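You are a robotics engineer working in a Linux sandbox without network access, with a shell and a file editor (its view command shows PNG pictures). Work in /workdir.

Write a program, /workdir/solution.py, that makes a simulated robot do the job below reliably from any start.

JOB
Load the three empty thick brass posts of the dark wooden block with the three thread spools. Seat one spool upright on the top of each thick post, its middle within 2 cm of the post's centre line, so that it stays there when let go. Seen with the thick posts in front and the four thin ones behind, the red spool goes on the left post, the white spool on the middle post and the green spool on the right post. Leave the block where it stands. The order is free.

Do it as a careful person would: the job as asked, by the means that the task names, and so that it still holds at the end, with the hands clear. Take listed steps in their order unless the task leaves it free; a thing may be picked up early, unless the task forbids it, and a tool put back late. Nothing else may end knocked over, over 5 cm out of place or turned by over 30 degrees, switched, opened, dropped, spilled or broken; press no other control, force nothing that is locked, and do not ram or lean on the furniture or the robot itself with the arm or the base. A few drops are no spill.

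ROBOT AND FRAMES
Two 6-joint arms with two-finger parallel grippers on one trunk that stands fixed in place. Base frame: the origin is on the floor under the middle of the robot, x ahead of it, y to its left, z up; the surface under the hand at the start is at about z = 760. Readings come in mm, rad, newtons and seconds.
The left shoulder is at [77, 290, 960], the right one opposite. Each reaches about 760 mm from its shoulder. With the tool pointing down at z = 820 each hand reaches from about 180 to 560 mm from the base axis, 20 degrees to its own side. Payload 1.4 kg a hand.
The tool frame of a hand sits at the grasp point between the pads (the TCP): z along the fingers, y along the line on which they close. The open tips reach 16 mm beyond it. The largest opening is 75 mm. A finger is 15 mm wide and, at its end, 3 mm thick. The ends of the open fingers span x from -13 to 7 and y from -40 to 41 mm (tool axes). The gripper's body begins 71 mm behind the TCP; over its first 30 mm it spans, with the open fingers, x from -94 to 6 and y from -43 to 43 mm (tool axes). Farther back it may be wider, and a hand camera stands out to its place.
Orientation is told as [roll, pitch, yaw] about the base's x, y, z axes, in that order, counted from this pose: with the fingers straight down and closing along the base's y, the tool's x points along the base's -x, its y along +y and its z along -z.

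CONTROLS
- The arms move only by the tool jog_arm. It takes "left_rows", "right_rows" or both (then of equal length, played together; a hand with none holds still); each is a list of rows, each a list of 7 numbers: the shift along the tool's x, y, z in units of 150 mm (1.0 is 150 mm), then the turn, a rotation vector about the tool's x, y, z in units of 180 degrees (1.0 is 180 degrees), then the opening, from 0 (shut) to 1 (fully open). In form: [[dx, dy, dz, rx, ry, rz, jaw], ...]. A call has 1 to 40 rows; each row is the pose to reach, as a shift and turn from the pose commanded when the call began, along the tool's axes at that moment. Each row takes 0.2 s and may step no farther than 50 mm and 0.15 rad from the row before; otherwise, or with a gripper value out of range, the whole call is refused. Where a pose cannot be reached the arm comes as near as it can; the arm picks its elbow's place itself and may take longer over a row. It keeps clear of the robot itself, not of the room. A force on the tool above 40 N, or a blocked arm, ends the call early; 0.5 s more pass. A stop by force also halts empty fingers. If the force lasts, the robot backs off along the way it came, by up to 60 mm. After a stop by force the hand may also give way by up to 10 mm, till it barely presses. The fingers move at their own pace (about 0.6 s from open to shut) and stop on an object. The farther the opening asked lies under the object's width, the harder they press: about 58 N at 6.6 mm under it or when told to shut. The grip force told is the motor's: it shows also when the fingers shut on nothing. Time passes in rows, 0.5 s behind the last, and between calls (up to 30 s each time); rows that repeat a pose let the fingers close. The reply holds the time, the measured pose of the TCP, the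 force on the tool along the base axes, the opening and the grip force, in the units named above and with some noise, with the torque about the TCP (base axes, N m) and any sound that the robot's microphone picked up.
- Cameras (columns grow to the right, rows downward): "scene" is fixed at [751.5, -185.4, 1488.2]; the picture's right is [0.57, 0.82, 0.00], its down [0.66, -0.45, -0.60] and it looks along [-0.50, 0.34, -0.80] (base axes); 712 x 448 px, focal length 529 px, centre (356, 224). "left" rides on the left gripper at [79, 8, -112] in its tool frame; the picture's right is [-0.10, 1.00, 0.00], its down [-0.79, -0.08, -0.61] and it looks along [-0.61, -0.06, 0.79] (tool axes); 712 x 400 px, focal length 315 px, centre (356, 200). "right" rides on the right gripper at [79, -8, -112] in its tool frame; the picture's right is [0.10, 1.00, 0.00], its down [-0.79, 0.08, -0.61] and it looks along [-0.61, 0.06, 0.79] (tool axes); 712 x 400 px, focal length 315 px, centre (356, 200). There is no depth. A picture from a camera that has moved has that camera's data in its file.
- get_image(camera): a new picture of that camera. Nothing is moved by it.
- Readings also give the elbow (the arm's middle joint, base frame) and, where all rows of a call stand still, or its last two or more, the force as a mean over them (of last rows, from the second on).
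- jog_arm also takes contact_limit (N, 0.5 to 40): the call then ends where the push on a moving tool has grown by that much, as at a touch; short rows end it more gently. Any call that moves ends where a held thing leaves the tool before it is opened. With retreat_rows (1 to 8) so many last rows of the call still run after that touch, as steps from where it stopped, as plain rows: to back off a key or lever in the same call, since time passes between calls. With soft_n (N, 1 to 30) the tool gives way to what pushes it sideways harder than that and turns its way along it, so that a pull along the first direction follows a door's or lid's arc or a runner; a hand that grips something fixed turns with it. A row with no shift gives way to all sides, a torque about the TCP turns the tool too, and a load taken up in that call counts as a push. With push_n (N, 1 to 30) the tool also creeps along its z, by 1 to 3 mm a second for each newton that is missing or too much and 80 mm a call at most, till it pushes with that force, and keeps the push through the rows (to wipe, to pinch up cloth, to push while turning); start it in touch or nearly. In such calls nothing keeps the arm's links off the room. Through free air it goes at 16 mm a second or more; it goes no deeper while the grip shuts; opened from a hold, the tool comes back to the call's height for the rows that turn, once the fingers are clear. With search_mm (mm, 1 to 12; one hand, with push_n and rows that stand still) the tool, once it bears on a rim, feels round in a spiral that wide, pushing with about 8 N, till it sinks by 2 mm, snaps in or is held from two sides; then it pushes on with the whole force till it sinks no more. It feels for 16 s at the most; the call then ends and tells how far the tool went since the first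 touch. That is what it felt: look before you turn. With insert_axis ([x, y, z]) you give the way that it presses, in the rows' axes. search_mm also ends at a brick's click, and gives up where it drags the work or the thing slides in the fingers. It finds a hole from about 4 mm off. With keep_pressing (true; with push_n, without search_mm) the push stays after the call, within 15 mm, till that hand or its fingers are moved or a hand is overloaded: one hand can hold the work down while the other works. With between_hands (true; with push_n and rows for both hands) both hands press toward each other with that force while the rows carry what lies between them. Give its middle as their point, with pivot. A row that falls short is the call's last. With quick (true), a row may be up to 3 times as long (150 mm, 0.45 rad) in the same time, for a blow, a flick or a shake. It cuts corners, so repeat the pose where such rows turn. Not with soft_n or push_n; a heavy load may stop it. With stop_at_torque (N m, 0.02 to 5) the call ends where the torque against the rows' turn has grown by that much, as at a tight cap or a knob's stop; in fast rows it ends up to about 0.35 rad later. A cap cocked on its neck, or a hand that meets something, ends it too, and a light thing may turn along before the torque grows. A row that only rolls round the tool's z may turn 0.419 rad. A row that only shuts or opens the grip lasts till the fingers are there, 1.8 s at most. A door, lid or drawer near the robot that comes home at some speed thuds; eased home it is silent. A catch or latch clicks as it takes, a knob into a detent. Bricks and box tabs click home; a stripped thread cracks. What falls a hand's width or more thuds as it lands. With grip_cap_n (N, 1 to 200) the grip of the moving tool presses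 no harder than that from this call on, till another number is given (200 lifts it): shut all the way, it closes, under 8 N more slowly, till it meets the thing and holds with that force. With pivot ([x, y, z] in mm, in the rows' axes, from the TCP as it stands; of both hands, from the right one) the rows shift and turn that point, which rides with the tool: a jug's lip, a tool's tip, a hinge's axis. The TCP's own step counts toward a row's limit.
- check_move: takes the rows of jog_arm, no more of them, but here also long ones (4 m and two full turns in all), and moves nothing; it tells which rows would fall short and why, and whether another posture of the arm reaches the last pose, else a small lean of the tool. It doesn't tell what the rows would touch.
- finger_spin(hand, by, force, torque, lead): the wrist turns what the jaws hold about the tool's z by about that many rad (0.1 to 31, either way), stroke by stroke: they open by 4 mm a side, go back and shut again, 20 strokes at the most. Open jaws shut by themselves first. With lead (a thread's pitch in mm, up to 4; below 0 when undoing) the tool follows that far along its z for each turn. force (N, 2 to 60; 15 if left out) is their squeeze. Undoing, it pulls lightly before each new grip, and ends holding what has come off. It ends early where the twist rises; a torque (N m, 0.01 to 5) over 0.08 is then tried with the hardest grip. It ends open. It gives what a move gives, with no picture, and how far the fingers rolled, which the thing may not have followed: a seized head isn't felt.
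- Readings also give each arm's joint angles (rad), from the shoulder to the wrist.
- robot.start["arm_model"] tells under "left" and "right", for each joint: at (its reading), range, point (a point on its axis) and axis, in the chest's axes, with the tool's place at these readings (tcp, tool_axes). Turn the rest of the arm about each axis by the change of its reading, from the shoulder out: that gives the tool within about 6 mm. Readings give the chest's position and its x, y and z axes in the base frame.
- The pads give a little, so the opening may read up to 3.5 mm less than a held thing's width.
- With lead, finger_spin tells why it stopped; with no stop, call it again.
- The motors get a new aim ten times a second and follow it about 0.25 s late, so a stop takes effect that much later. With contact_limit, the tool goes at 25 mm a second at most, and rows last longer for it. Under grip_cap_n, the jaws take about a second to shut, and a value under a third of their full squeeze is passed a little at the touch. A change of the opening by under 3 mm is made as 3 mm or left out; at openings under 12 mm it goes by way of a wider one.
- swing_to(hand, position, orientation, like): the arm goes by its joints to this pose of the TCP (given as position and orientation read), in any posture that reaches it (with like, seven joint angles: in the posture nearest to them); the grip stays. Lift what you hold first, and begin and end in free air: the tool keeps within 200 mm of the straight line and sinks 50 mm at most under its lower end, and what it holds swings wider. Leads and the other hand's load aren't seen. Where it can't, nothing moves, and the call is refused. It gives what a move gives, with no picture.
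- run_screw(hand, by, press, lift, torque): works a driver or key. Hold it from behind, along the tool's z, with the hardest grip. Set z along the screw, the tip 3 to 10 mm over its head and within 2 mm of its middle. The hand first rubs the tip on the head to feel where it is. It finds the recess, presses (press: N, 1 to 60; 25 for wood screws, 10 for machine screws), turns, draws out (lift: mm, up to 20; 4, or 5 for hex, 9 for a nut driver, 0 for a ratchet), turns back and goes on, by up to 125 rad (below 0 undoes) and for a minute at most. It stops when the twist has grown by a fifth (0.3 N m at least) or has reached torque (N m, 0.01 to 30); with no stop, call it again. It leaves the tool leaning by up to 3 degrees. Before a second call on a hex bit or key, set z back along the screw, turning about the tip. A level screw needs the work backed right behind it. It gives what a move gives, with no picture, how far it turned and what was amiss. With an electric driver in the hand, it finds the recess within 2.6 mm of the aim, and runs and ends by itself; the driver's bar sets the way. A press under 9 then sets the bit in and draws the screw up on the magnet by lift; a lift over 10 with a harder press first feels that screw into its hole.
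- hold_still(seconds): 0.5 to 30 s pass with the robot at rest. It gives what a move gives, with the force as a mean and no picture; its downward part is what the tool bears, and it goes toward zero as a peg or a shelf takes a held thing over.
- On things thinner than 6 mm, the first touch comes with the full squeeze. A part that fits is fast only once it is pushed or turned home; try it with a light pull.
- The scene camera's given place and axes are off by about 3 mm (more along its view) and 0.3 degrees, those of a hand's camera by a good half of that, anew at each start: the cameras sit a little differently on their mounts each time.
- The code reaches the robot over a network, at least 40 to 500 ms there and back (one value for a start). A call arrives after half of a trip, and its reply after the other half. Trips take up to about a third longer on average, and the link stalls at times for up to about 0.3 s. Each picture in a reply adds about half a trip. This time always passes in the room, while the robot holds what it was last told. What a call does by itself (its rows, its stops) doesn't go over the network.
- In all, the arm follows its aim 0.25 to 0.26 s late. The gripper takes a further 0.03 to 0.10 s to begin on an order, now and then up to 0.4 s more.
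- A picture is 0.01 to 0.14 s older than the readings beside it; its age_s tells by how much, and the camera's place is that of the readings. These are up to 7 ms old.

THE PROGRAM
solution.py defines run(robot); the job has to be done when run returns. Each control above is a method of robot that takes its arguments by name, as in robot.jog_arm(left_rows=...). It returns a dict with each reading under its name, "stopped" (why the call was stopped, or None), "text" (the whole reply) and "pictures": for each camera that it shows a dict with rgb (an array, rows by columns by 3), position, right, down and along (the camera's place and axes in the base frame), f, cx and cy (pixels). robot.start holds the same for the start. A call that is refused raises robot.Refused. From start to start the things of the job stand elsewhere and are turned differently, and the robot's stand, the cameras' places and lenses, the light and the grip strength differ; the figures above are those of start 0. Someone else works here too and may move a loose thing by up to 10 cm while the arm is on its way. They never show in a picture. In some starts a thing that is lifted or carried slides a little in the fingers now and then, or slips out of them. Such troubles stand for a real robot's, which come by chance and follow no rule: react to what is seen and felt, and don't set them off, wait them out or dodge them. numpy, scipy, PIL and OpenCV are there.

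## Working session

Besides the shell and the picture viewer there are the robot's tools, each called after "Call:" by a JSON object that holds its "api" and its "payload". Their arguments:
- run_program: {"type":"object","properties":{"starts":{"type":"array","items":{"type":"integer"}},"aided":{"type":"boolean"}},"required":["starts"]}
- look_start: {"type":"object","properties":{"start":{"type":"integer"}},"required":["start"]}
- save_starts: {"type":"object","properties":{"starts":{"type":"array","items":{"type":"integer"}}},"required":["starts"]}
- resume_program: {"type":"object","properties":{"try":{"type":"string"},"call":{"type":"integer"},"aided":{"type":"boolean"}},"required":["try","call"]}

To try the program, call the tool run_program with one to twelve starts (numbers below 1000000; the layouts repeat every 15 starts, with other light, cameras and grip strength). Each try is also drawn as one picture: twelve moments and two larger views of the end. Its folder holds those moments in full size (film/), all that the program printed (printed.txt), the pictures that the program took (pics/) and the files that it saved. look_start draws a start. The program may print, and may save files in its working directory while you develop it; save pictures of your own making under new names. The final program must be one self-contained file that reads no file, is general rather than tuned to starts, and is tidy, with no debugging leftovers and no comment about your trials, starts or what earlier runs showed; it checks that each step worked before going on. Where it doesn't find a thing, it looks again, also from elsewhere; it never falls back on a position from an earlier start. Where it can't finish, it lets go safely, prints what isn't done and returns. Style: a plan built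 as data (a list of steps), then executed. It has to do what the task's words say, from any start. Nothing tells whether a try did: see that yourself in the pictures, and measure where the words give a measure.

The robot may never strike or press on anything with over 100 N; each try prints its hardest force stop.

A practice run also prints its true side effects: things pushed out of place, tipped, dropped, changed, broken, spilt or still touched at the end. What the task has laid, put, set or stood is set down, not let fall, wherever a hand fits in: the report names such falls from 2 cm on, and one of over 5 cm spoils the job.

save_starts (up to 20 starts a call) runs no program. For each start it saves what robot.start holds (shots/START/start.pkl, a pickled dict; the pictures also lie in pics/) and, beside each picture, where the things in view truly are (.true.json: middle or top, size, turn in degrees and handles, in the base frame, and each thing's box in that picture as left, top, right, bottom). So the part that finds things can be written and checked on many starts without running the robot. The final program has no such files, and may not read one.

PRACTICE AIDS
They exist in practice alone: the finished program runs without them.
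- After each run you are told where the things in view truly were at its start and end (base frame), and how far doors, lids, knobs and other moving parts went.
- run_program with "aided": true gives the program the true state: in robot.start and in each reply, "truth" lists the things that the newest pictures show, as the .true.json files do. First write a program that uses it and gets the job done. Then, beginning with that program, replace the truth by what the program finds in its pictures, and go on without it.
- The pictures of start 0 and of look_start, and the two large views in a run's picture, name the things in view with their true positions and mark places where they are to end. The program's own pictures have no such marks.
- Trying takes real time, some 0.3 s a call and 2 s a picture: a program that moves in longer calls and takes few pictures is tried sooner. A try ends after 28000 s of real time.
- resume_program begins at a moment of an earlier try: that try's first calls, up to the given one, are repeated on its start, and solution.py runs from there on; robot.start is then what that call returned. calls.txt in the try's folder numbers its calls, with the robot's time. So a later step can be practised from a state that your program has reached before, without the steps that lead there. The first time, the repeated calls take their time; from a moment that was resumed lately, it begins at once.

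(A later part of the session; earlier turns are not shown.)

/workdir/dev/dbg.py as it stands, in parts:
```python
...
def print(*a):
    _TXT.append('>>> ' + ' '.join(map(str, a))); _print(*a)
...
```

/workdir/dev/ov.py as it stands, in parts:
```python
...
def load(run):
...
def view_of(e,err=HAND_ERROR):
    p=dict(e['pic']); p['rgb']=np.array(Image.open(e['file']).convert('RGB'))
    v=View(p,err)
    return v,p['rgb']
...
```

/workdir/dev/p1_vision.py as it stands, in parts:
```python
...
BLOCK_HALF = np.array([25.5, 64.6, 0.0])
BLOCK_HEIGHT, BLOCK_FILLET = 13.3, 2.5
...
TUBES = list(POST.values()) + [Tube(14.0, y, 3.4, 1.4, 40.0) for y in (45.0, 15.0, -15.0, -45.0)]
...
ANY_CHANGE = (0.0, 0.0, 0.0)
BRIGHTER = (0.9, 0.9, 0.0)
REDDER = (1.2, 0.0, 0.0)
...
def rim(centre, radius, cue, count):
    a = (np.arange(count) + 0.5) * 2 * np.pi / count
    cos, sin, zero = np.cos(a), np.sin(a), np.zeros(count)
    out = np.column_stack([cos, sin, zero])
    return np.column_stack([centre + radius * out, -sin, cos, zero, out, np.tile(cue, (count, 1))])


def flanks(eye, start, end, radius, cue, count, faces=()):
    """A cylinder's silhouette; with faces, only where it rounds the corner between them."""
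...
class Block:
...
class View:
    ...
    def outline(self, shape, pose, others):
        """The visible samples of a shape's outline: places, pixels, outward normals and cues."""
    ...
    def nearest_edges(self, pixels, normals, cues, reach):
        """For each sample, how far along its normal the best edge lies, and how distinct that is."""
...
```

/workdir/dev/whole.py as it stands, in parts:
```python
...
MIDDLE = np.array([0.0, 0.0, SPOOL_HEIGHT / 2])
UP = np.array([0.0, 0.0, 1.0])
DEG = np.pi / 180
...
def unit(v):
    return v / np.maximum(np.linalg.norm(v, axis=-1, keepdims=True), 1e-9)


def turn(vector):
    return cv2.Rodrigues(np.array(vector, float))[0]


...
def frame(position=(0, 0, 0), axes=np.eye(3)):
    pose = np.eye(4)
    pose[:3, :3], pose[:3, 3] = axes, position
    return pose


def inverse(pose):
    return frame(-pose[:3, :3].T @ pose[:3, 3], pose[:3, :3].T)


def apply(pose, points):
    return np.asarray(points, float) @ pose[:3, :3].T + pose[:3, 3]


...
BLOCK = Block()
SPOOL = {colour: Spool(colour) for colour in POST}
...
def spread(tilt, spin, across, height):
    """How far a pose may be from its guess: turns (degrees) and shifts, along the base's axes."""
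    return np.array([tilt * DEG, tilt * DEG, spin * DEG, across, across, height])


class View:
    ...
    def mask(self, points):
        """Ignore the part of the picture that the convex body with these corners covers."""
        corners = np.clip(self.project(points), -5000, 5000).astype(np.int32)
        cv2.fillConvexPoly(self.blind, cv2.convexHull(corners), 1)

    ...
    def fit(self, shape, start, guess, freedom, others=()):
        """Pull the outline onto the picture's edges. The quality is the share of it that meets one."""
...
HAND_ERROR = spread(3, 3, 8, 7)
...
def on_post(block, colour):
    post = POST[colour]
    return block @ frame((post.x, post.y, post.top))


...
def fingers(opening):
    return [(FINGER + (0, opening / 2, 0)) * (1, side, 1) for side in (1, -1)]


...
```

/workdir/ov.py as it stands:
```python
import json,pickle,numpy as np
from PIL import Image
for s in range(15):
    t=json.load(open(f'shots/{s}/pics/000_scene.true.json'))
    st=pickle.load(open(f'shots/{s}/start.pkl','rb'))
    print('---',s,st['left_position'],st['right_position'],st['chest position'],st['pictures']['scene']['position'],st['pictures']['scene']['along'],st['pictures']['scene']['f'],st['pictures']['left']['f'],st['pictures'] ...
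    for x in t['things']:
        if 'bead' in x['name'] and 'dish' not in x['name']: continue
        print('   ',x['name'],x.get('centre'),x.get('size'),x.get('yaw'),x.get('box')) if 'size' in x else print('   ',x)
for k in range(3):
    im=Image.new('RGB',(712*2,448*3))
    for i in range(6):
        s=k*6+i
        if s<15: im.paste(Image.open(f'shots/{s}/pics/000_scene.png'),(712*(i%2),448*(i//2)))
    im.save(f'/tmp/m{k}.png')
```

Call:
{"api": "run_program", "payload": {"starts": [1,2,4,6,7,8], "aided": true}}

```text
start 1: the program ran to its end; ended at 128 s after 84 calls; force stops 0; side effects: none; picture: runs/010_start1/film.png
truly, at the start (base frame, mm): thread spool middle [387.0, 78.0, 781.0], turned -28.0 degrees; stick pin stand middle [502.0, -38.0, 780.0], turned -90.0 degrees; thread spool middle [402.0, 6.0, 781.0], turned -118.0 degrees; thread spool middle [400.0, -89.0, 781.0], turned 180.0 degrees; glass bead middle [514.0, -170.0, 770.0], turned 11.0 degrees; glass bead middle [512.0, -183.0, 768.0], turned -90.0 degrees; glass bead middle [513.0, -152.0, 768.0], turned -90.0 degrees; rubber stamp middle [495.0, 75.0, 774.0], turned -84.0 degrees; glass bead middle [523.0, -160.0, 770.0], turned 69.0 degrees; rubber stamp middle [499.0, 123.0, 774.0], turned -98.0 degrees; bead dish middle [525.0, -175.0, 770.0], turned -90.0 degrees; glass bead middle [527.0, -202.0, 770.0], turned -55.0 degrees; glass bead middle [531.0, -189.0, 768.0], turned -90.0 degrees; glass bead middle [531.0, -148.0, 768.0], turned -90.0 degrees; rubber stamp middle [495.0, 171.0, 774.0], turned -87.0 degrees; glass bead middle [534.0, -167.0, 768.0], turned -90.0 degrees
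truly, at the end (base frame, mm): thread spool middle [490.0, 4.0, 817.0], turned -24.0 degrees; stick pin stand middle [502.0, -38.0, 780.0], turned -90.0 degrees; thread spool middle [493.0, -37.0, 817.0], turned -119.0 degrees; thread spool middle [490.0, -81.0, 817.0], turned -176.0 degrees; sponge middle [400.0, 400.0, 776.0]; spray bottle trigger middle [432.0, 508.0, 985.0], turned to -0.0 degrees (shut 0.0, open 20.0); rubber stamp middle [495.0, 171.0, 774.0], turned -87.0 degrees; spray bottle middle [450.0, 540.0, 895.0], turned 60.0 degrees; glass bead middle [512.0, -183.0, 768.0], turned -90.0 degrees; tassel chain middle [511.0, -397.0, 764.0], turned to 0.0 degrees (shut 0.0, open 75.0); tassel chain middle [507.0, -406.0, 764.0], turned to 0.0 degrees (shut 0.0, open 75.0); glass bead middle [514.0, -170.0, 770.0], turned 11.0 degrees; glass bead middle [527.0, -202.0, 770.0], turned -55.0 degrees; rubber stamp middle [499.0, 123.0, 774.0], turned -98.0 degrees; tassel chain middle [509.0, -415.0, 764.0], turned to 0.0 degrees (shut 0.0, open 75.0); tassel chain middle [505.0, -426.0, 764.0], turned to 0.0 degrees (shut 0.0, open 75.0)
truly, parts that move: tassel chain turns from 0 (shut) to 75 (open) degrees: 0 at the start, 0 to 0 on the way, 0 at the end; tassel chain turns from 0 (shut) to 75 (open) degrees: 0 at the start, 0 to 0 on the way, 0 at the end; tassel chain turns from 0 (shut) to 75 (open) degrees: 0 at the start, 0 to 0 on the way, 0 at the end; tassel chain turns from 0 (shut) to 75 (open) degrees: 0 at the start, 0 to 0 on the way, 0 at the end; spray bottle trigger turns from 0 (shut) to 20 (open) degrees: -0 at the start, -0 to -0 on the way, -0 at the end
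All three spools are seated.

start 2: the program ran to its end; ended at 554 s after 275 calls; force stops 0; side effects: none; picture: runs/010_start2/film.png
truly, at the start (base frame, mm): thread spool middle [400.0, 90.0, 781.0], turned 110.0 degrees; stick pin stand middle [502.0, 12.0, 780.0], turned -90.0 degrees; thread spool middle [404.0, 28.0, 781.0], turned 46.0 degrees; thread spool middle [381.0, -113.0, 781.0], turned -79.0 degrees; spray bottle trigger middle [432.0, 558.0, 985.0], turned to -0.0 degrees (shut 0.0, open 20.0); sponge middle [400.0, 450.0, 776.0]; spray bottle middle [450.0, 590.0, 895.0], turned 60.0 degrees; glass bead middle [512.0, -133.0, 768.0], turned -90.0 degrees; glass bead middle [514.0, -120.0, 770.0], turned 11.0 degrees; glass bead middle [513.0, -102.0, 768.0], turned -90.0 degrees; glass bead middle [523.0, -110.0, 770.0], turned 69.0 degrees; glass bead middle [527.0, -152.0, 770.0], turned -55.0 degrees; bead dish middle [525.0, -125.0, 770.0], turned -90.0 degrees; glass bead middle [531.0, -139.0, 768.0], turned -90.0 degrees; glass bead middle [531.0, -98.0, 768.0], turned -90.0 degrees; glass bead middle [534.0, -117.0, 768.0], turned -90.0 degrees
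truly, at the end (base frame, mm): thread spool middle [492.0, 53.0, 817.0], turned 113.0 degrees; stick pin stand middle [502.0, 12.0, 780.0], turned -90.0 degrees; thread spool middle [492.0, 12.0, 817.0], turned 24.0 degrees; thread spool middle [490.0, -31.0, 817.0], turned -61.0 degrees; sponge middle [400.0, 450.0, 776.0]; spray bottle trigger middle [432.0, 558.0, 985.0], turned to -0.0 degrees (shut 0.0, open 20.0); rubber stamp middle [495.0, 221.0, 774.0], turned -87.0 degrees; tassel chain middle [507.0, -356.0, 764.0], turned to 0.0 degrees (shut 0.0, open 75.0); tassel chain middle [511.0, -347.0, 764.0], turned to 0.0 degrees (shut 0.0, open 75.0); rubber stamp middle [499.0, 173.0, 774.0], turned -98.0 degrees; tassel chain middle [505.0, -376.0, 764.0], turned to 0.0 degrees (shut 0.0, open 75.0); tassel chain middle [509.0, -365.0, 764.0], turned to 0.0 degrees (shut 0.0, open 75.0); tassel chain middle [507.0, -385.0, 764.0], turned to 0.0 degrees (shut 0.0, open 75.0); tassel chain middle [508.0, -395.0, 764.0], turned to 0.0 degrees (shut 0.0, open 75.0); tassel chain middle [505.0, -404.0, 764.0], turned to 0.0 degrees (shut 0.0, open 75.0); tassel chain middle [526.0, -357.0, 764.0], turned to 0.0 degrees (shut 0.0, open 75.0)
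truly, parts that move: spray bottle trigger turns from 0 (shut) to 20 (open) degrees: -0 at the start, -0 to -0 on the way, -0 at the end; tassel chain turns from 0 (shut) to 75 (open) degrees: 0 at the start, 0 to 0 on the way, 0 at the end; tassel chain turns from 0 (shut) to 75 (open) degrees: 0 at the start, 0 to 0 on the way, 0 at the end; tassel chain turns from 0 (shut) to 75 (open) degrees: 0 at the start, 0 to 0 on the way, 0 at the end; tassel chain turns from 0 (shut) to 75 (open) degrees: 0 at the start, 0 to 0 on the way, 0 at the end; tassel chain turns from 0 (shut) to 75 (open) degrees: 0 at the start, 0 to 0 on the way, 0 at the end; tassel chain turns from 0 (shut) to 75 (open) degrees: 0 at the start, 0 to 0 on the way, 0 at the end; tassel chain turns from 0 (shut) to 75 (open) degrees: 0 at the start, 0 to 0 on the way, 0 at the end
Setback: the white spool is no longer where it was.
Setback: a spool has left its post.
Setback: the block is not to be seen.
Setback: the white spool is no longer where it was.
Setback: the white spool is no longer where it was.
Setback: the white spool is no longer where it was.
Setback: the white spool is no longer where it was.
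Not seated: red, white, green.

start 4: the program ran to its end; ended at 200 s after 159 calls; force stops 0; side effects: none; picture: runs/010_start4/film.png
truly, at the start (base frame, mm): thread spool middle [363.0, 82.0, 781.0], turned -103.0 degrees; stick pin stand middle [452.0, -38.0, 780.0], turned -90.0 degrees; thread spool middle [350.0, 8.0, 781.0], turned 105.0 degrees; thread spool middle [353.0, -142.0, 781.0], turned -96.0 degrees; rubber stamp middle [445.0, 75.0, 774.0], turned -84.0 degrees; rubber stamp middle [449.0, 123.0, 774.0], turned -98.0 degrees; rubber stamp middle [445.0, 171.0, 774.0], turned -87.0 degrees; glass bead middle [463.0, -152.0, 768.0], turned -90.0 degrees; glass bead middle [464.0, -170.0, 770.0], turned 11.0 degrees; glass bead middle [462.0, -183.0, 768.0], turned -90.0 degrees; glass bead middle [473.0, -160.0, 770.0], turned 69.0 degrees; glass bead middle [481.0, -148.0, 768.0], turned -90.0 degrees; bead dish middle [475.0, -175.0, 770.0], turned -90.0 degrees; glass bead middle [484.0, -167.0, 768.0], turned -90.0 degrees; glass bead middle [477.0, -202.0, 770.0], turned -55.0 degrees; glass bead middle [481.0, -189.0, 768.0], turned -90.0 degrees
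truly, at the end (base frame, mm): thread spool middle [442.0, 4.0, 817.0], turned -74.0 degrees; stick pin stand middle [452.0, -38.0, 780.0], turned -90.0 degrees; thread spool middle [441.0, -38.0, 817.0], turned 94.0 degrees; thread spool middle [440.0, -81.0, 817.0], turned -85.0 degrees; spray bottle trigger middle [382.0, 508.0, 985.0], turned to -0.0 degrees (shut 0.0, open 20.0); sponge middle [350.0, 400.0, 776.0]; rubber stamp middle [445.0, 171.0, 774.0], turned -87.0 degrees; glass bead middle [462.0, -183.0, 768.0], turned -90.0 degrees; tassel chain middle [461.0, -397.0, 764.0], turned to 0.0 degrees (shut 0.0, open 75.0); tassel chain middle [457.0, -406.0, 764.0], turned to 0.0 degrees (shut 0.0, open 75.0); glass bead middle [477.0, -202.0, 770.0], turned -55.0 degrees; card blank middle [488.0, -295.0, 760.0], turned -88.0 degrees; glass bead middle [464.0, -170.0, 770.0], turned 11.0 degrees; tassel chain middle [459.0, -415.0, 764.0], turned to 0.0 degrees (shut 0.0, open 75.0); tassel chain middle [455.0, -426.0, 764.0], turned to 0.0 degrees (shut 0.0, open 75.0); spray bottle middle [400.0, 540.0, 895.0], turned 60.0 degrees
truly, parts that move: tassel chain turns from 0 (shut) to 75 (open) degrees: 0 at the start, 0 to 0 on the way, 0 at the end; tassel chain turns from 0 (shut) to 75 (open) degrees: 0 at the start, 0 to 0 on the way, 0 at the end; tassel chain turns from 0 (shut) to 75 (open) degrees: 0 at the start, 0 to 0 on the way, 0 at the end; tassel chain turns from 0 (shut) to 75 (open) degrees: 0 at the start, 0 to 0 on the way, 0 at the end; tassel chain turns from 0 (shut) to 75 (open) degrees: 0 at the start, 0 to 0 on the way, 0 at the end; spray bottle trigger turns from 0 (shut) to 20 (open) degrees: -0 at the start, -0 to -0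 on the way, -0 at the end
Setback: the red spool doesn't settle over its post.
All three spools are seated.

start 6: the program ran to its end; ended at 120 s after 86 calls; force stops 0; side effects: none; picture: runs/010_start6/film.png
truly, at the start (base frame, mm): thread spool middle [299.0, 36.0, 781.0], turned 31.0 degrees; stick pin stand middle [452.0, -88.0, 780.0], turned -90.0 degrees; thread spool middle [328.0, -51.0, 781.0], turned 149.0 degrees; thread spool middle [328.0, -97.0, 781.0], turned 175.0 degrees; rubber stamp middle [445.0, 25.0, 774.0], turned -84.0 degrees; rubber stamp middle [449.0, 73.0, 774.0], turned -98.0 degrees; rubber stamp middle [445.0, 121.0, 774.0], turned -87.0 degrees; glass bead middle [462.0, -233.0, 768.0], turned -90.0 degrees; glass bead middle [464.0, -220.0, 770.0], turned 11.0 degrees; glass bead middle [463.0, -202.0, 768.0], turned -90.0 degrees; glass bead middle [473.0, -210.0, 770.0], turned 69.0 degrees; glass bead middle [477.0, -252.0, 770.0], turned -55.0 degrees; bead dish middle [475.0, -225.0, 770.0], turned -90.0 degrees; glass bead middle [481.0, -239.0, 768.0], turned -90.0 degrees; glass bead middle [484.0, -217.0, 768.0], turned -90.0 degrees; glass bead middle [481.0, -198.0, 768.0], turned -90.0 degrees
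truly, at the end (base frame, mm): thread spool middle [442.0, -45.0, 817.0], turned 42.0 degrees; stick pin stand middle [452.0, -88.0, 780.0], turned -90.0 degrees; thread spool middle [441.0, -87.0, 817.0], turned -166.0 degrees; thread spool middle [441.0, -130.0, 817.0], turned -178.0 degrees; spray bottle trigger middle [382.0, 458.0, 985.0], turned to -0.0 degrees (shut 0.0, open 20.0); sponge middle [350.0, 350.0, 776.0]; spray bottle middle [400.0, 490.0, 895.0], turned 60.0 degrees; glass bead middle [462.0, -233.0, 768.0], turned -90.0 degrees; glass bead middle [464.0, -220.0, 770.0], turned 11.0 degrees; glass bead middle [477.0, -252.0, 770.0], turned -55.0 degrees; glass bead middle [463.0, -202.0, 768.0], turned -90.0 degrees; glass bead middle [473.0, -210.0, 770.0], turned 69.0 degrees; bead dish middle [475.0, -225.0, 770.0], turned -90.0 degrees; glass bead middle [484.0, -217.0, 768.0], turned -90.0 degrees; glass bead middle [481.0, -198.0, 768.0], turned -90.0 degrees; card blank middle [488.0, -345.0, 760.0], turned -88.0 degrees
truly, parts that move: spray bottle trigger turns from 0 (shut) to 20 (open) degrees: -0 at the start, -0 to -0 on the way, -0 at the end
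All three spools are seated.

start 7: the program ran to its end; ended at 135 s after 97 calls; force stops 0; side effects: none; picture: runs/010_start7/film.png
truly, at the start (base frame, mm): thread spool middle [331.0, 91.0, 781.0], turned -115.0 degrees; stick pin stand middle [452.0, 12.0, 780.0], turned -90.0 degrees; thread spool middle [346.0, 23.0, 781.0], turned -78.0 degrees; thread spool middle [355.0, -54.0, 781.0], turned -150.0 degrees; glass bead middle [462.0, -133.0, 768.0], turned -90.0 degrees; glass bead middle [464.0, -120.0, 770.0], turned 11.0 degrees; glass bead middle [463.0, -102.0, 768.0], turned -90.0 degrees; glass bead middle [473.0, -110.0, 770.0], turned 69.0 degrees; glass bead middle [477.0, -152.0, 770.0], turned -55.0 degrees; bead dish middle [475.0, -125.0, 770.0], turned -90.0 degrees; glass bead middle [481.0, -139.0, 768.0], turned -90.0 degrees; glass bead middle [481.0, -98.0, 768.0], turned -90.0 degrees; rubber stamp middle [445.0, 125.0, 774.0], turned -84.0 degrees; glass bead middle [484.0, -117.0, 768.0], turned -90.0 degrees; glass bead middle [494.0, -139.0, 770.0], turned 38.0 degrees; glass bead middle [492.0, -104.0, 768.0], turned -90.0 degrees
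truly, at the end (base frame, mm): thread spool middle [441.0, 54.0, 817.0], turned -110.0 degrees; stick pin stand middle [452.0, 12.0, 780.0], turned -90.0 degrees; thread spool middle [440.0, 12.0, 817.0], turned -97.0 degrees; thread spool middle [441.0, -31.0, 817.0], turned -145.0 degrees; sponge middle [350.0, 450.0, 776.0]; rubber stamp middle [445.0, 221.0, 774.0], turned -87.0 degrees; rubber stamp middle [449.0, 173.0, 774.0], turned -98.0 degrees; tassel chain middle [457.0, -356.0, 764.0], turned to 0.0 degrees (shut 0.0, open 75.0); tassel chain middle [461.0, -347.0, 764.0], turned to 0.0 degrees (shut 0.0, open 75.0); tassel chain middle [459.0, -365.0, 764.0], turned to 0.0 degrees (shut 0.0, open 75.0); tassel chain middle [455.0, -376.0, 764.0], turned to 0.0 degrees (shut 0.0, open 75.0); tassel chain middle [457.0, -385.0, 764.0], turned to 0.0 degrees (shut 0.0, open 75.0); tassel chain middle [458.0, -395.0, 764.0], turned to 0.0 degrees (shut 0.0, open 75.0); tassel chain middle [476.0, -357.0, 764.0], turned to 0.0 degrees (shut 0.0, open 75.0); tassel chain middle [455.0, -404.0, 764.0], turned to 0.0 degrees (shut 0.0, open 75.0); tassel chain middle [479.0, -348.0, 764.0], turned to 0.0 degrees (shut 0.0, open 75.0)
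truly, parts that move: tassel chain turns from 0 (shut) to 75 (open) degrees: 0 at the start, 0 to 0 on the way, 0 at the end; tassel chain turns from 0 (shut) to 75 (open) degrees: 0 at the start, 0 to 0 on the way, 0 at the end; tassel chain turns from 0 (shut) to 75 (open) degrees: 0 at the start, 0 to 0 on the way, 0 at the end; tassel chain turns from 0 (shut) to 75 (open) degrees: 0 at the start, 0 to 0 on the way, 0 at the end; tassel chain turns from 0 (shut) to 75 (open) degrees: 0 at the start, 0 to 0 on the way, 0 at the end; tassel chain turns from 0 (shut) to 75 (open) degrees: 0 at the start, 0 to 0 on the way, 0 at the end; tassel chain turns from 0 (shut) to 75 (open) degrees: 0 at the start, 0 to 0 on the way, 0 at the end; tassel chain turns from 0 (shut) to 75 (open) degrees: 0 at the start, 0 to 0 on the way, 0 at the end
All three spools are seated.

start 8: the program ran to its end; ended at 178 s after 128 calls; force stops 0; side effects: none; picture: runs/010_start8/film.png
truly, at the start (base frame, mm): thread spool middle [387.0, 52.0, 781.0], turned 111.0 degrees; stick pin stand middle [502.0, -38.0, 780.0], turned -90.0 degrees; thread spool middle [387.0, -68.0, 781.0], turned 10.0 degrees; thread spool middle [362.0, -161.0, 781.0], turned 179.0 degrees; sponge middle [400.0, 400.0, 776.0]; spray bottle middle [450.0, 540.0, 895.0], turned 60.0 degrees; glass bead middle [514.0, -170.0, 770.0], turned 11.0 degrees; glass bead middle [513.0, -152.0, 768.0], turned -90.0 degrees; glass bead middle [512.0, -183.0, 768.0], turned -90.0 degrees; glass bead middle [523.0, -160.0, 770.0], turned 69.0 degrees; bead dish middle [525.0, -175.0, 770.0], turned -90.0 degrees; glass bead middle [527.0, -202.0, 770.0], turned -55.0 degrees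; glass bead middle [531.0, -148.0, 768.0], turned -90.0 degrees; glass bead middle [531.0, -189.0, 768.0], turned -90.0 degrees; glass bead middle [534.0, -167.0, 768.0], turned -90.0 degrees; glass bead middle [542.0, -154.0, 768.0], turned -90.0 degrees
truly, at the end (base frame, mm): thread spool middle [493.0, 3.0, 817.0], turned 102.0 degrees; stick pin stand middle [502.0, -38.0, 780.0], turned -90.0 degrees; thread spool middle [492.0, -39.0, 817.0], turned 10.0 degrees; thread spool middle [491.0, -81.0, 817.0], turned -175.0 degrees; sponge middle [400.0, 400.0, 776.0]; spray bottle trigger middle [432.0, 508.0, 985.0], turned to -0.0 degrees (shut 0.0, open 20.0); rubber stamp middle [495.0, 171.0, 774.0], turned -87.0 degrees; spray bottle middle [450.0, 540.0, 895.0], turned 60.0 degrees; glass bead middle [512.0, -183.0, 768.0], turned -90.0 degrees; tassel chain middle [511.0, -397.0, 764.0], turned to 0.0 degrees (shut 0.0, open 75.0); tassel chain middle [507.0, -406.0, 764.0], turned to 0.0 degrees (shut 0.0, open 75.0); glass bead middle [514.0, -170.0, 770.0], turned 11.0 degrees; glass bead middle [527.0, -202.0, 770.0], turned -55.0 degrees; tassel chain middle [509.0, -415.0, 764.0], turned to 0.0 degrees (shut 0.0, open 75.0); tassel chain middle [505.0, -426.0, 764.0], turned to 0.0 degrees (shut 0.0, open 75.0); card blank middle [538.0, -295.0, 760.0], turned -88.0 degrees
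truly, parts that move: tassel chain turns from 0 (shut) to 75 (open) degrees: 0 at the start, 0 to 0 on the way, 0 at the end; tassel chain turns from 0 (shut) to 75 (open) degrees: 0 at the start, 0 to 0 on the way, 0 at the end; tassel chain turns from 0 (shut) to 75 (open) degrees: 0 at the start, 0 to 0 on the way, 0 at the end; tassel chain turns from 0 (shut) to 75 (open) degrees: 0 at the start, 0 to 0 on the way, 0 at the end; tassel chain turns from 0 (shut) to 75 (open) degrees: 0 at the start, 0 to 0 on the way, 0 at the end; spray bottle trigger turns from 0 (shut) to 20 (open) degrees: -0 at the start, -0 to -0 on the way, -0 at the end
Setback: the block is no longer where it was.
All three spools are seated.
```

```bash
cd /workdir && grep -e survey -e '>>>' -e after runs/010_start2/notes.txt | head -16 | cut -c1-175; echo; grep -B14 '>>> Setback' runs/010_start4/notes.txt | grep -v hold | cut -c1-140; grep -A8 '>>> Setback' runs/010_start4/notes.txt | cut -c1-140;  echo; grep -B5 -A6 '>>> Setback' runs/010_start8/notes.txt | cut -c1-150
```

```text
  3 t  3.8 survey bl[0.65, 0.39] sw0.07 sr0.12 sg0.12 wh0.84 re0.85 gr0.85 [] white[407.  25. 781.] red[403.  87. 781.] green[ 384. -115.  781.] block [504.4   9.3 760. ]
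>>> Setback: the white spool is no longer where it was.
  9 t 20.9 survey bl[0.73, 0.65] sw0.08 sr0.13 sg0.12 wh0.83 re0.85 gr0.85 [] white[319.  60. 781.] red[403.  87. 781.] green[ 384. -115.  781.] block [504.3   9.3 760. ]
 38 t 58.1 after  [] red[403.  87. 781.] green[ 384. -115.  781.] block [504.3   9.3 760. ] TRUE[ 1.4  0.3 -0.6]t0
 40 t 61.9 survey sw0.89 bl[0.69, 0.6] sr0.1 sg0.12 re0.85 gr0.85 ['w'] red[403.  87. 781.] green[ 384. -115.  781.] block [504.4   9.3 759.9]
 64 t 90.4 after  ['w'] green[ 384. -115.  781.] block [504.4   9.3 759.9] TRUE[ 1.4 -0.7 -0.6]t0
 66 t 93.9 survey sr0.86 bl[0.65, 0.57] sw0.89 sg0.12 re0.5 gr0.85 ['w'] green[ 384. -115.  781.] block [504.5   9.3 759.9]
 67 t 93.9 survey sr0.86 re0.5 ['w'] green[ 384. -115.  781.] block [504.5   9.3 759.9]
 70 t103.9 survey sr0.77 ['w', 'r'] green[ 384. -115.  781.] block [504.5   9.3 759.9]
 97 t133.3 after  ['w', 'r']  block [504.5   9.3 759.9] TRUE[-0.6 -0.7 -0.6]t0
 99 t137.1 survey sg0.13 bl[0.56, 0.53] sw0.0 sr0.13 wh0.69 re0.76 gr0.77 [] white[483.  19. 782.] red[484.  61. 782.] green[482. -27. 782.] block [193.4 -44.7 760. ]
>>> Setback: a spool has left its post.
100 t137.1 survey bl[0.3, 0.27] [] 
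101 t137.1 survey bl[0.3, 0.27] [] 
104 t150.1 survey bl[0.34, 0.32] [] 
107 t156.2 survey bl[0.37, 0.33] [] 

 71 t 91.2 seat q0.45 down foot [ 1.3 -0.8  2.9] lean [-2.4  0.6] TRUE[ 2.4 -2.7  0.4]t3
 73 t 92.6 seat q0.44 down foot [ 1.7 -0.6  2.7] lean [-2.5  0.5] TRUE[ 2.4 -3.7  0.4]t3
 75 t 94.0 seat q0.44 down foot [ 1.8 -0.4  2.8] lean [-2.5  0.5] TRUE[ 2.4 -3.7  0.4]t3
 77 t 95.4 seat q0.46 down foot [ 1.9 -0.4  3. ] lean [-2.6  0.4] TRUE[ 3.4 -3.7  0.4]t3
 79 t 96.8 seat q0.43 down foot [ 2.7 -1.9  3.1] lean [-2.7  0.5] TRUE[ 4.4 -4.7  0.4]t3
 85 t102.5 seat q0.43 aligning foot [-0.4  0.5  3. ] lean [-2.   0.2] TRUE[ 1.4 -3.7  0.4]t2
 90 t106.8 seat q0.45 aligning foot [-1.5 -0.3  3.6] lean [-1.7  1.2] TRUE[ 0.4 -3.7  0.4]t2
>>> Setback: the red spool doesn't settle over its post.
>>> Setback: the red spool doesn't settle over its post.
 96 t113.0 hold q0.65 w25.1 mid [-0.   0.5  0.3] lean [-0.7  0.6]
 99 t116.7 put [354. -64. 760.]
100 t118.6 released
103 t124.3 survey bl[0.8, 0.72] sg0.11 sr0.1 sw0.95 gr0.91 re0.86 ['w'] green[ 353. -139.  781.] red[343. -67. 781.] block [452.7 -35.7 760.
105 t131.4 pick q0.84 red=red [0.82, 0.19, 0.17] left miss [-23.2  -5.8  65.5] err [ 1.   8.3 -7.2]
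108 t135.2 pick q0.78 red=red [0.87, 0.21, 0.18] left miss [-1.7 -5.2 21.4] err [ 5.   7.4 -4.6]
111 t137.9 pick q0.80 red=red [0.84, 0.19, 0.17] left miss [-0.4 -1.6 -0.7] err [ 6.6  7.  -3.9]
114 t141.9 hold q0.73 w25.2 mid [0.7 0.8 1. ] lean [-1.1 -0. ]

 54 t 76.3 seat q0.48 hovering foot [-7.   9.8 32.6] lean [-1.   1.4] TRUE[-7.6 11.3 32.4]t1
 59 t 81.5 hold q0.64 w25.3 mid [-0.3  1.6  1.1] lean [-0.7 -1.7]
 59 t 81.5 seat q0.39 aligning foot [ 5.8 -0.1 12.1] lean [-1.3  0.5] TRUE[ 5.4  0.3 11.4]t1
 62 t 84.1 hold q0.57 w25.3 mid [-0.3  1.6  0.9] lean [-0.7 -1.9]
 62 t 84.1 seat q0.32 aligning foot [ 1.5 -0.4  4.9] lean [-0.9 -0.3] TRUE[1.4 0.3 4.4]t1
>>> Setback: the block is no longer where it was.
 66 t 89.7 hold q0.64 w25.3 mid [0.4 2.1 1. ] lean [-0.9 -2.1]
 69 t 93.4 put [322. -96. 760.]
 70 t 95.3 released
 73 t101.2 survey bl[0.85, 0.77] sr0.1 sg0.12 sw0.88 re0.88 gr0.89 ['w'] red[326. -88. 781.] green[ 360. -160.  781.] block [502.6 -37.7 760.4]
 75 t108.3 pick q0.81 red=red [0.67, 0.13, 0.11] left miss [-29.8   8.7  59.3] err [ -1.3 -21.7  13.5]
 78 t112.1 pick q0.77 red=red [0.8, 0.17, 0.13] left miss [ 3.1  0.1 26.5] err [ -0.8 -21.   11.6]
```

```bash
cd /workdir && grep seat runs/010_start4/notes.txt | sed -n 8,14p | cut -c1-130; python3 dev/ov.py runs/010_start4 /tmp/a.png 71 90; python3 dev/ov.py runs/010_start8 /tmp/b.png 59 62; python3 - <<'EOF'
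import sys; sys.path.insert(0,'/workdir/dev')
from ov import *
L=load('/workdir/runs/010_start2')
t=[np.array(Image.open([e for e in L if e['n']==n][0]['file']).convert('RGB')) for n in (66,99)]
a=np.array(Image.open('/tmp/a.png'));b=np.array(Image.open('/tmp/b.png'))
c=cv2.resize(np.hstack(t),(1200,378))
Image.fromarray(np.vstack([a,b,c])).save('/tmp/a.png')
EOF
```

```text
 51 t 72.4 seat q0.47 aligning foot [ 1.7 -1.5  5.1] lean [-1.3  0. ] TRUE[ 2.4 -2.7  3.4]t2
 53 t 74.0 seat q0.44 down foot [ 2.  -1.1  1.6] lean [-1.3 -0.3] TRUE[ 2.4 -2.7  0.4]t2
 59 t 79.7 seat q0.45 aligning foot [ 0.3 -1.3  5. ] lean [-1.6  0.5] TRUE[ 0.4 -2.7  2.4]t2
 61 t 81.5 seat q0.43 down foot [-0.7 -0.7  2.5] lean [-1.3  0.4] TRUE[ 0.4 -2.7  0.4]t2
 67 t 87.6 seat q0.43 aligning foot [ 0.7 -0.   5.3] lean [-2.1  0.7] TRUE[ 1.4 -2.7  2.4]t3
 69 t 89.7 seat q0.46 down foot [ 0.9 -0.3  2.7] lean [-2.2  0.5] TRUE[ 1.4 -2.7  0.4]t3
 71 t 91.2 seat q0.45 down foot [ 1.3 -0.8  2.9] lean [-2.4  0.6] TRUE[ 2.4 -2.7  0.4]t3
```

View /tmp/a.png

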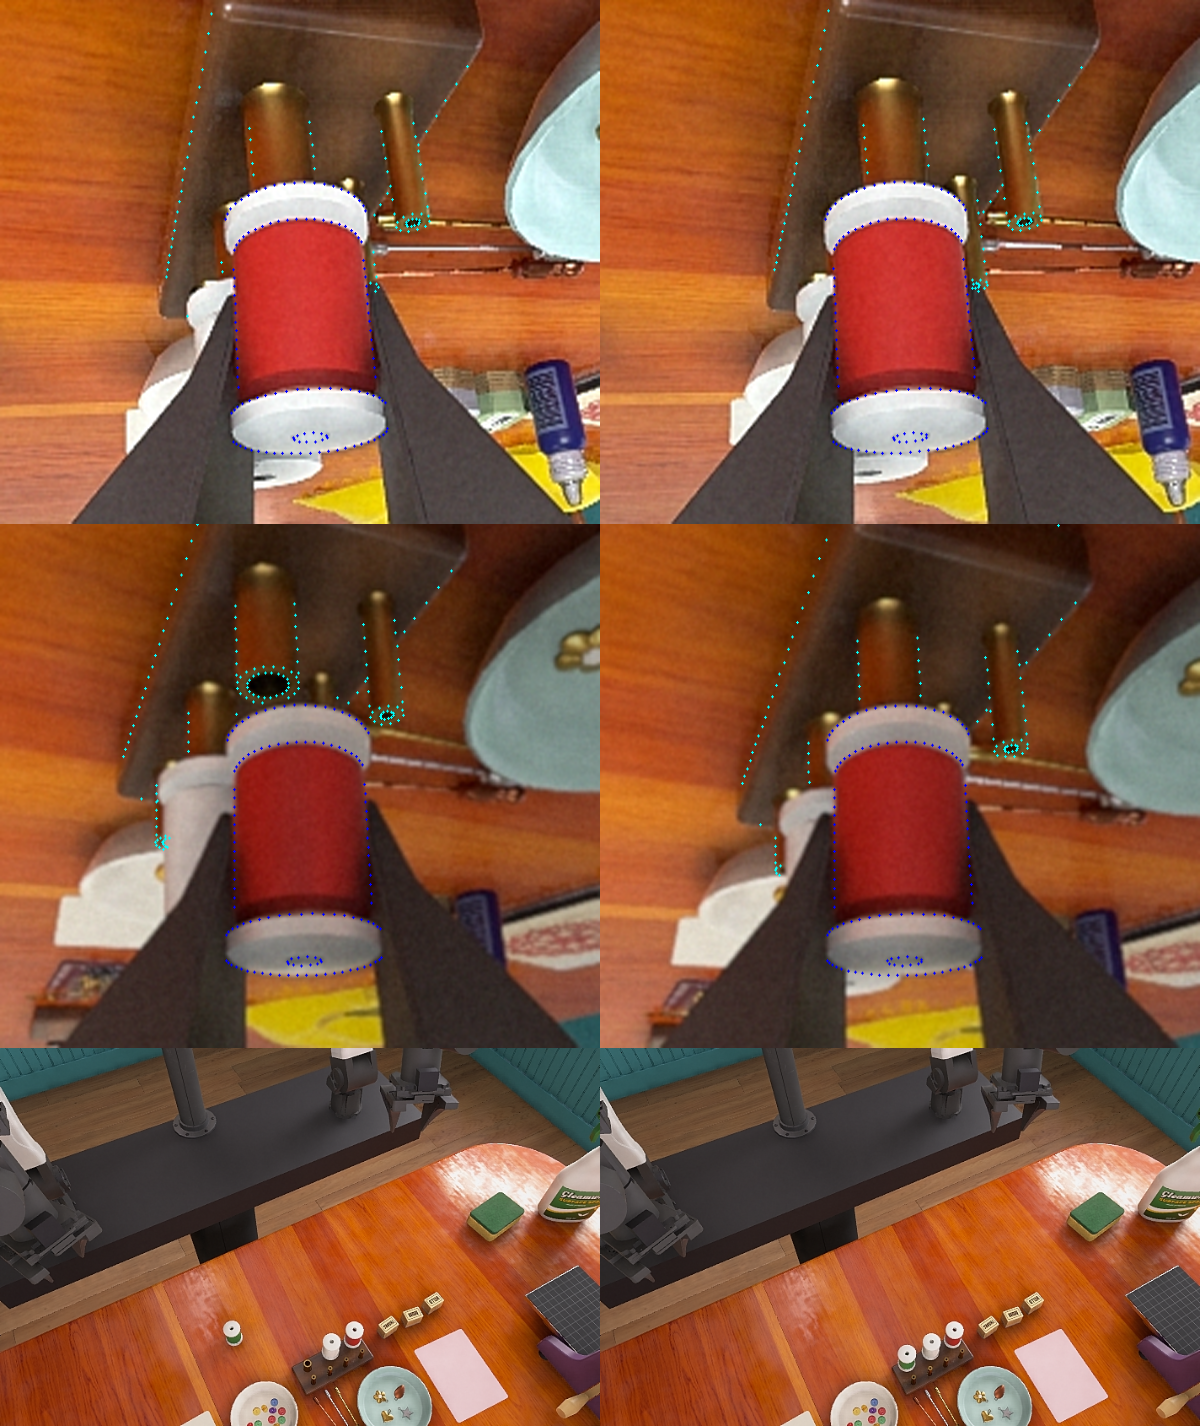

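```bash
cd /workdir && cat > dev/replay.py <<'EOF'
import sys,pickle,numpy as np,os
sys.path.insert(0,'dev')
import whole
from whole import *
from ov import load,view_of
np.set_printoptions(precision=1,suppress=True,linewidth=200)
def sequences(runs):
    S=[]
    for run in runs:
        cur=None
        for e in load(run):
            if e['tag']!='seat' or not e['truth']: continue
            col=e['others'][0][0]
            if e['stage'] in (None,'hovering'): cur=[]; S.append((run[5:],col,cur))
            b=[t for t in e['truth'] if 'stand' in t['name']]
            tr=None
            if b:
                B=frame(np.array(b[0]['centre'])-[0,0,20],turn(UP*(b[0]['yaw']+90)*DEG))@frame((-0.45,-0.3,0))
                mid=apply(e['spool'],MIDDLE)
                c=[apply(inverse(on_post(B,col)),t['centre']) for t in e['truth'] if t['name']=='thread spool']
                c=[p for p in c if np.linalg.norm(p-mid)<9]
                if c: tr=c[0]
            v=view_of(e)[0]; side=min(e['arms'],key=lambda s:e['arms'][s][1]); P,w=e['arms'][side]
            for f in fingers(w): v.mask(apply(P,f))
            v.blind=cv2.dilate(v.blind,np.ones((7,7),np.uint8))
            g=e['others'][0][1]
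            v0=view_of(e)[0]; sp=v0.fit(SPOOL[col],g,g,spread(1,1,1,1)).pose
            if len(cur)<7: cur.append(dict(e=e,v=v,tr=tr,spool=sp,others=[(SPOOL[c],p) for c,p in e['others']]))
    return S
def evaluate(S,track,label,verbose=False):
    rows=[];hov=[];qs=[]
    for run,col,seq in S:
        poses=track(col,seq); errs=[]
        for f,m in zip(seq,poses):
            if f['tr'] is None: continue
            P=inverse(on_post(m.pose,col)); s=P@f['spool']; d=unit((s[:3,3]-apply(P,f['v'].eye))*(1,1,0))
            er=apply(s,MIDDLE)-f['tr']; errs.append([er@d,er@np.cross(UP,d),er[2],np.degrees(np.arctan2(d[1],d[0]))])
        if len(errs)<3: continue
        errs=np.array(errs); rows.append(errs[2:].mean(0)); hov.append(errs[0]); qs.append(min(m.quality for m in poses))
        if verbose: print(run,col,'hdg %.0f'%errs[0,3],'along',errs[:,0],'across',errs[:,1].mean().round(1),'z',errs[2:,2].mean().round(1),'q %.2f'%qs[-1])
    R=np.array(rows)[:,:3];H=np.array(hov)[:,:3]
    print(label,'mean',R.mean(0).round(2).tolist(),'sd',R.std(0).round(2).tolist(),'max',np.abs(R).max(0),'| hover mean',H.mean(0),'sd',H.std(0).round(2).tolist(),'minq',np.sort(qs)[:3].round(2).tolist())
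def chained(later):
    def track(col,seq):
        out=[];b=seq[0]['e']['pose']
        for i,f in enumerate(seq):
            m=f['v'].fit(BLOCK,f['e']['pose'],b,later if i else HAND_ERROR,f['others']); b=m.pose; out.append(m)
        return out
    return track
def anchored(later):
    def track(col,seq):
        out=[];b=seq[0]['e']['pose']
        for i,f in enumerate(seq):
            m=f['v'].fit(BLOCK,f['e']['pose'],b,later if i else HAND_ERROR,f['others']); out.append(m)
            if i==0: b=m.pose
        return out
    return track
RUNS=[f'runs/009_start{s}' for s in (0,11,5)]+[f'runs/010_start{s}' for s in (1,2,4,6,7,8)]
if __name__=='__main__':
    S=sequences(RUNS)
    evaluate(S,chained(spread(.5,.5,2,1.5)),'chain',True)
    evaluate(S,anchored(spread(.5,.5,2,1.5)),'anch')
    evaluate(S,anchored(spread(.2,.2,.7,.4)),'anch tight')
    evaluate(S,anchored(spread(.1,.1,.3,.2)),'anch tighter')
EOF
python3 dev/replay.py
```

```text
009_start0 white hdg -40 along [ 0.2 -0.1  0.2  0.3 -0.3] across -0.0 z 0.0 q 0.60
009_start0 red hdg -76 along [-0.1  0.  -0.6 -0.4 -0.7 -1.  -1.5] across 0.4 z 1.5 q 0.56
009_start0 green hdg 66 along [ 0.3 -0.1 -0.2 -0.5] across 0.7 z -0.2 q 0.50
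009_start11 white hdg -33 along [-0.4 -0.9 -0.3 -0.  -0.4 -0.1  0.1] across -0.3 z 0.4 q 0.61
009_start11 red hdg -80 along [-1.7 -0.8 -1.1 -0.6] across -0.3 z 1.3 q 0.54
009_start11 green hdg 70 along [-1.1 -0.8 -1.1 -1. ] across 0.0 z 0.0 q 0.42
009_start5 white hdg -48 along [-0.4 -0.2 -1.  -0.2] across -0.3 z 0.0 q 0.68
009_start5 red hdg -75 along [-0.2 -0.9 -0.6 -0.2] across -0.0 z 0.4 q 0.48
009_start5 green hdg 88 along [-0.9 -0.3 -0.3 -0.5] across 0.4 z 0.1 q 0.51
010_start1 white hdg 33 along [-0.9 -0.3 -0.7 -0.7] across 0.0 z 0.2 q 0.56
010_start1 red hdg -74 along [-0.1  0.4  0.3  0.4] across -0.4 z -0.1 q 0.40
010_start1 green hdg 78 along [-0.7 -0.2 -0.3 -1.1] across -0.3 z 0.8 q 0.50
010_start2 white hdg 37 along [-0.5 -0.1 -0.4 -0.5 -0.2] across -0.1 z 0.4 q 0.66
010_start2 red hdg -75 along [ 0.8 -0.1 -0.1 -0.2] across 0.1 z -0.0 q 0.44
010_start2 green hdg 85 along [1.7 0.7 0.9 1.5] across 0.6 z -0.8 q 0.58
010_start4 white hdg 38 along [ 0.1 -0.4 -0.2 -0.1] across 0.0 z -0.2 q 0.61
010_start4 red hdg -77 along [-0.5 -1.3 -2.  -1.4 -1.6 -1.8 -2.6] across -0.3 z 1.9 q 0.43
010_start4 red hdg -72 along [-0.2 -0.3 -0.8 -0. ] across -0.4 z 0.1 q 0.38
010_start4 green hdg 83 along [1.1 0.5 1.2 0.7 0.7 0.4] across 1.0 z -0.5 q 0.47
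010_start6 white hdg -50 along [ 0.3 -0.   0.   0.1] across -0.2 z 0.1 q 0.61
010_start6 red hdg -71 along [0.2 0.8 0.5 0.4] across 0.2 z 0.1 q 0.41
010_start6 green hdg 89 along [-0.   0.1  0.6  1.2  1. ] across 0.4 z -0.6 q 0.49
010_start7 white hdg 44 along [ 0.3 -0.3 -0.3  0.2] across 0.0 z -0.2 q 0.62
010_start7 red hdg -77 along [0.4 0.5 0.8 0.3] across 0.2 z 0.2 q 0.43
010_start7 green hdg 77 along [ 0.4 -0.1 -0.2 -0.2] across -0.1 z 0.6 q 0.51
010_start8 white hdg -39 along [-0.5 -0.1 -0.2 -0.4] across -0.3 z 0.2 q 0.54
010_start8 red hdg -68 along [ 1.1 -0.2  0.5] across -0.3 z 0.3 q 0.32
010_start8 red hdg -85 along [ 0.8  0.2 -0.5 -0.6] across -0.3 z 0.3 q 0.46
010_start8 green hdg 84 along [-0.4  0.2  0.2  0.4] across 0.4 z -0.1 q 0.45
chain mean [-0.17, -0.04, 0.22] sd [0.64, 0.38, 0.57] max [1.9 0.9 1.9] | hover mean [-0.   0.2  0.7] sd [0.71, 0.53, 0.6] minq [0.32, 0.38, 0.4]
anch mean [-0.08, -0.04, 0.16] sd [0.56, 0.34, 0.45] max [1.3 0.8 1.3] | hover mean [-0.   0.2  0.7] sd [0.71, 0.53, 0.6] minq [0.32, 0.38, 0.4]
anch tight mean [0.03, -0.11, 0.27] sd [0.77, 0.5, 0.62] max [2.3 1.6 1.6] | hover mean [-0.   0.2  0.7] sd [0.71, 0.53, 0.6] minq [0.14, 0.18, 0.24]
anch tighter mean [0.31, -0.15, 0.48] sd [1.03, 1.71, 0.88] max [2.8 3.8 2.2] | hover mean [-0.   0.2  0.7] sd [0.71, 0.53, 0.6] minq [0.08, 0.08, 0.11]
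```

```bash
cd /workdir && cat > /tmp/t.py <<'EOF'
import sys; sys.path.insert(0,'dev')
from replay import *
S=sequences(RUNS)
def make(base=None,graze=0.0,topedge=False,cue=ANY_CHANGE,dz=0):
    def edges(eye):
        rows=[]
        for t in TUBES:
            top, count = (t.x, t.y, t.top), round(3.2 * t.radius)
            rows.append(flanks(eye, (t.x, t.y, BLOCK_HEIGHT + 3), top - UP, t.radius, ANY_CHANGE, 7))
            rows += [rim(top, t.bore, BRIGHTER, count), rim(top, t.radius, ANY_CHANGE, count)]
            if base:
                r=rim((t.x,t.y,BLOCK_HEIGHT+dz),t.radius,cue,round(base*t.radius))
                rows.append(r[np.sum(unit((eye-r[:,:3])*(1,1,0))*r[:,6:9],1)>0.4])
        half = BLOCK_HALF - BLOCK_FILLET
        for out in np.array([(1, 0, 0), (-1, 0, 0), (0, 1, 0), (0, -1, 0)], float):
            along = np.cross(UP, out) * (half - 2)
            for z, face in ((BLOCK_HEIGHT - BLOCK_FILLET, UP), (BLOCK_FILLET, -UP)):
                middle = out * half + z * UP
                if face[2]<0 and unit(eye-middle)@out<graze: continue
                rows.append(flanks(eye, middle - along, middle + along, BLOCK_FILLET, REDDER, round(np.linalg.norm(along) / 2.5), (out, face)))
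        return np.vstack(rows)
    return staticmethod(edges)
fr=spread(.5,.5,2,1.5)
for label,k in (('graze',dict(graze=.3)),('base',dict(base=5)),('base dark',dict(base=5,cue=(-.6,-.6,0))),('base dark graze',dict(base=5,cue=(-.6,-.6,0),graze=.3)),('base dark graze dz',dict(base=5,cue=(-.6,-.6,0),graze=.3,dz=-.4)),('base8 dark graze',dict(base=8,cue=(-.6,-.6,0),graze=.3))):
    Block.edges=make(**k); evaluate(S,anchored(fr),label)
Block.edges=make(base=5,cue=(-.6,-.6,0),graze=.3)
evaluate(S,chained(fr),'chain'); evaluate(S,anchored(spread(1,1,2,2)),'loose');  evaluate(S,anchored(spread(.3,.3,2,2)),'rot tight')
# residual of base samples
res=[]
for run,col,seq in S:
    f=seq[0]; m=anchored(fr)(col,seq[:1])[0]; pts,px,n,c=f['v'].outline(BLOCK,m.pose,f['others']); sh,w=f['v'].nearest_edges(px,n,c,3)
    k=c[:,0]<0; res.append([np.average(sh[k],weights=w[k]+1e-6),w[k].mean()])
print(np.mean(res,0),np.std(res,0))
EOF
python3 /tmp/t.py
```

```text
graze mean [0.11, -0.1, -0.01] sd [0.55, 0.37, 0.32] max [1.3 0.9 0.8] | hover mean [ 0.1 -0.   0.4] sd [0.68, 0.48, 0.45] minq [0.42, 0.42, 0.45]
base mean [0.1, 0.01, -0.0] sd [0.59, 0.31, 0.4] max [1.5 0.7 1.3] | hover mean [0.  0.2 0.3] sd [0.76, 0.53, 0.45] minq [0.36, 0.36, 0.4]
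base dark mean [0.05, 0.01, 0.04] sd [0.62, 0.32, 0.41] max [1.5 0.8 1.3] | hover mean [-0.   0.2  0.4] sd [0.81, 0.53, 0.51] minq [0.35, 0.36, 0.37]
base dark graze mean [0.28, -0.07, -0.13] sd [0.67, 0.36, 0.34] max [1.7 1.  0.8] | hover mean [ 0.3 -0.   0.2] sd [0.82, 0.48, 0.5] minq [0.35, 0.37, 0.37]
base dark graze dz mean [0.05, -0.11, -0.01] sd [0.5, 0.39, 0.31] max [1.3 1.  0.8] | hover mean [ 0.2 -0.1  0.4] sd [0.7, 0.49, 0.44] minq [0.36, 0.37, 0.37]
base8 dark graze mean [0.29, -0.07, -0.14] sd [0.7, 0.36, 0.35] max [1.7 1.  0.8] | hover mean [ 0.3 -0.   0.1] sd [0.85, 0.48, 0.52] minq [0.33, 0.33, 0.33]
chain mean [0.23, -0.05, -0.07] sd [0.61, 0.38, 0.31] max [1.4 0.9 0.8] | hover mean [ 0.3 -0.   0.2] sd [0.82, 0.48, 0.5] minq [0.35, 0.37, 0.38]
loose mean [0.28, -0.04, -0.14] sd [0.67, 0.39, 0.33] max [1.7 0.9 0.8] | hover mean [ 0.3 -0.   0.2] sd [0.82, 0.48, 0.5] minq [0.35, 0.37, 0.39]
rot tight mean [0.27, -0.08, -0.13] sd [0.67, 0.35, 0.35] max [1.7 1.  0.7] | hover mean [ 0.3 -0.   0.2] sd [0.82, 0.48, 0.5] minq [0.35, 0.36, 0.36]
[0.1 0.4] [0.4 0.2]
```

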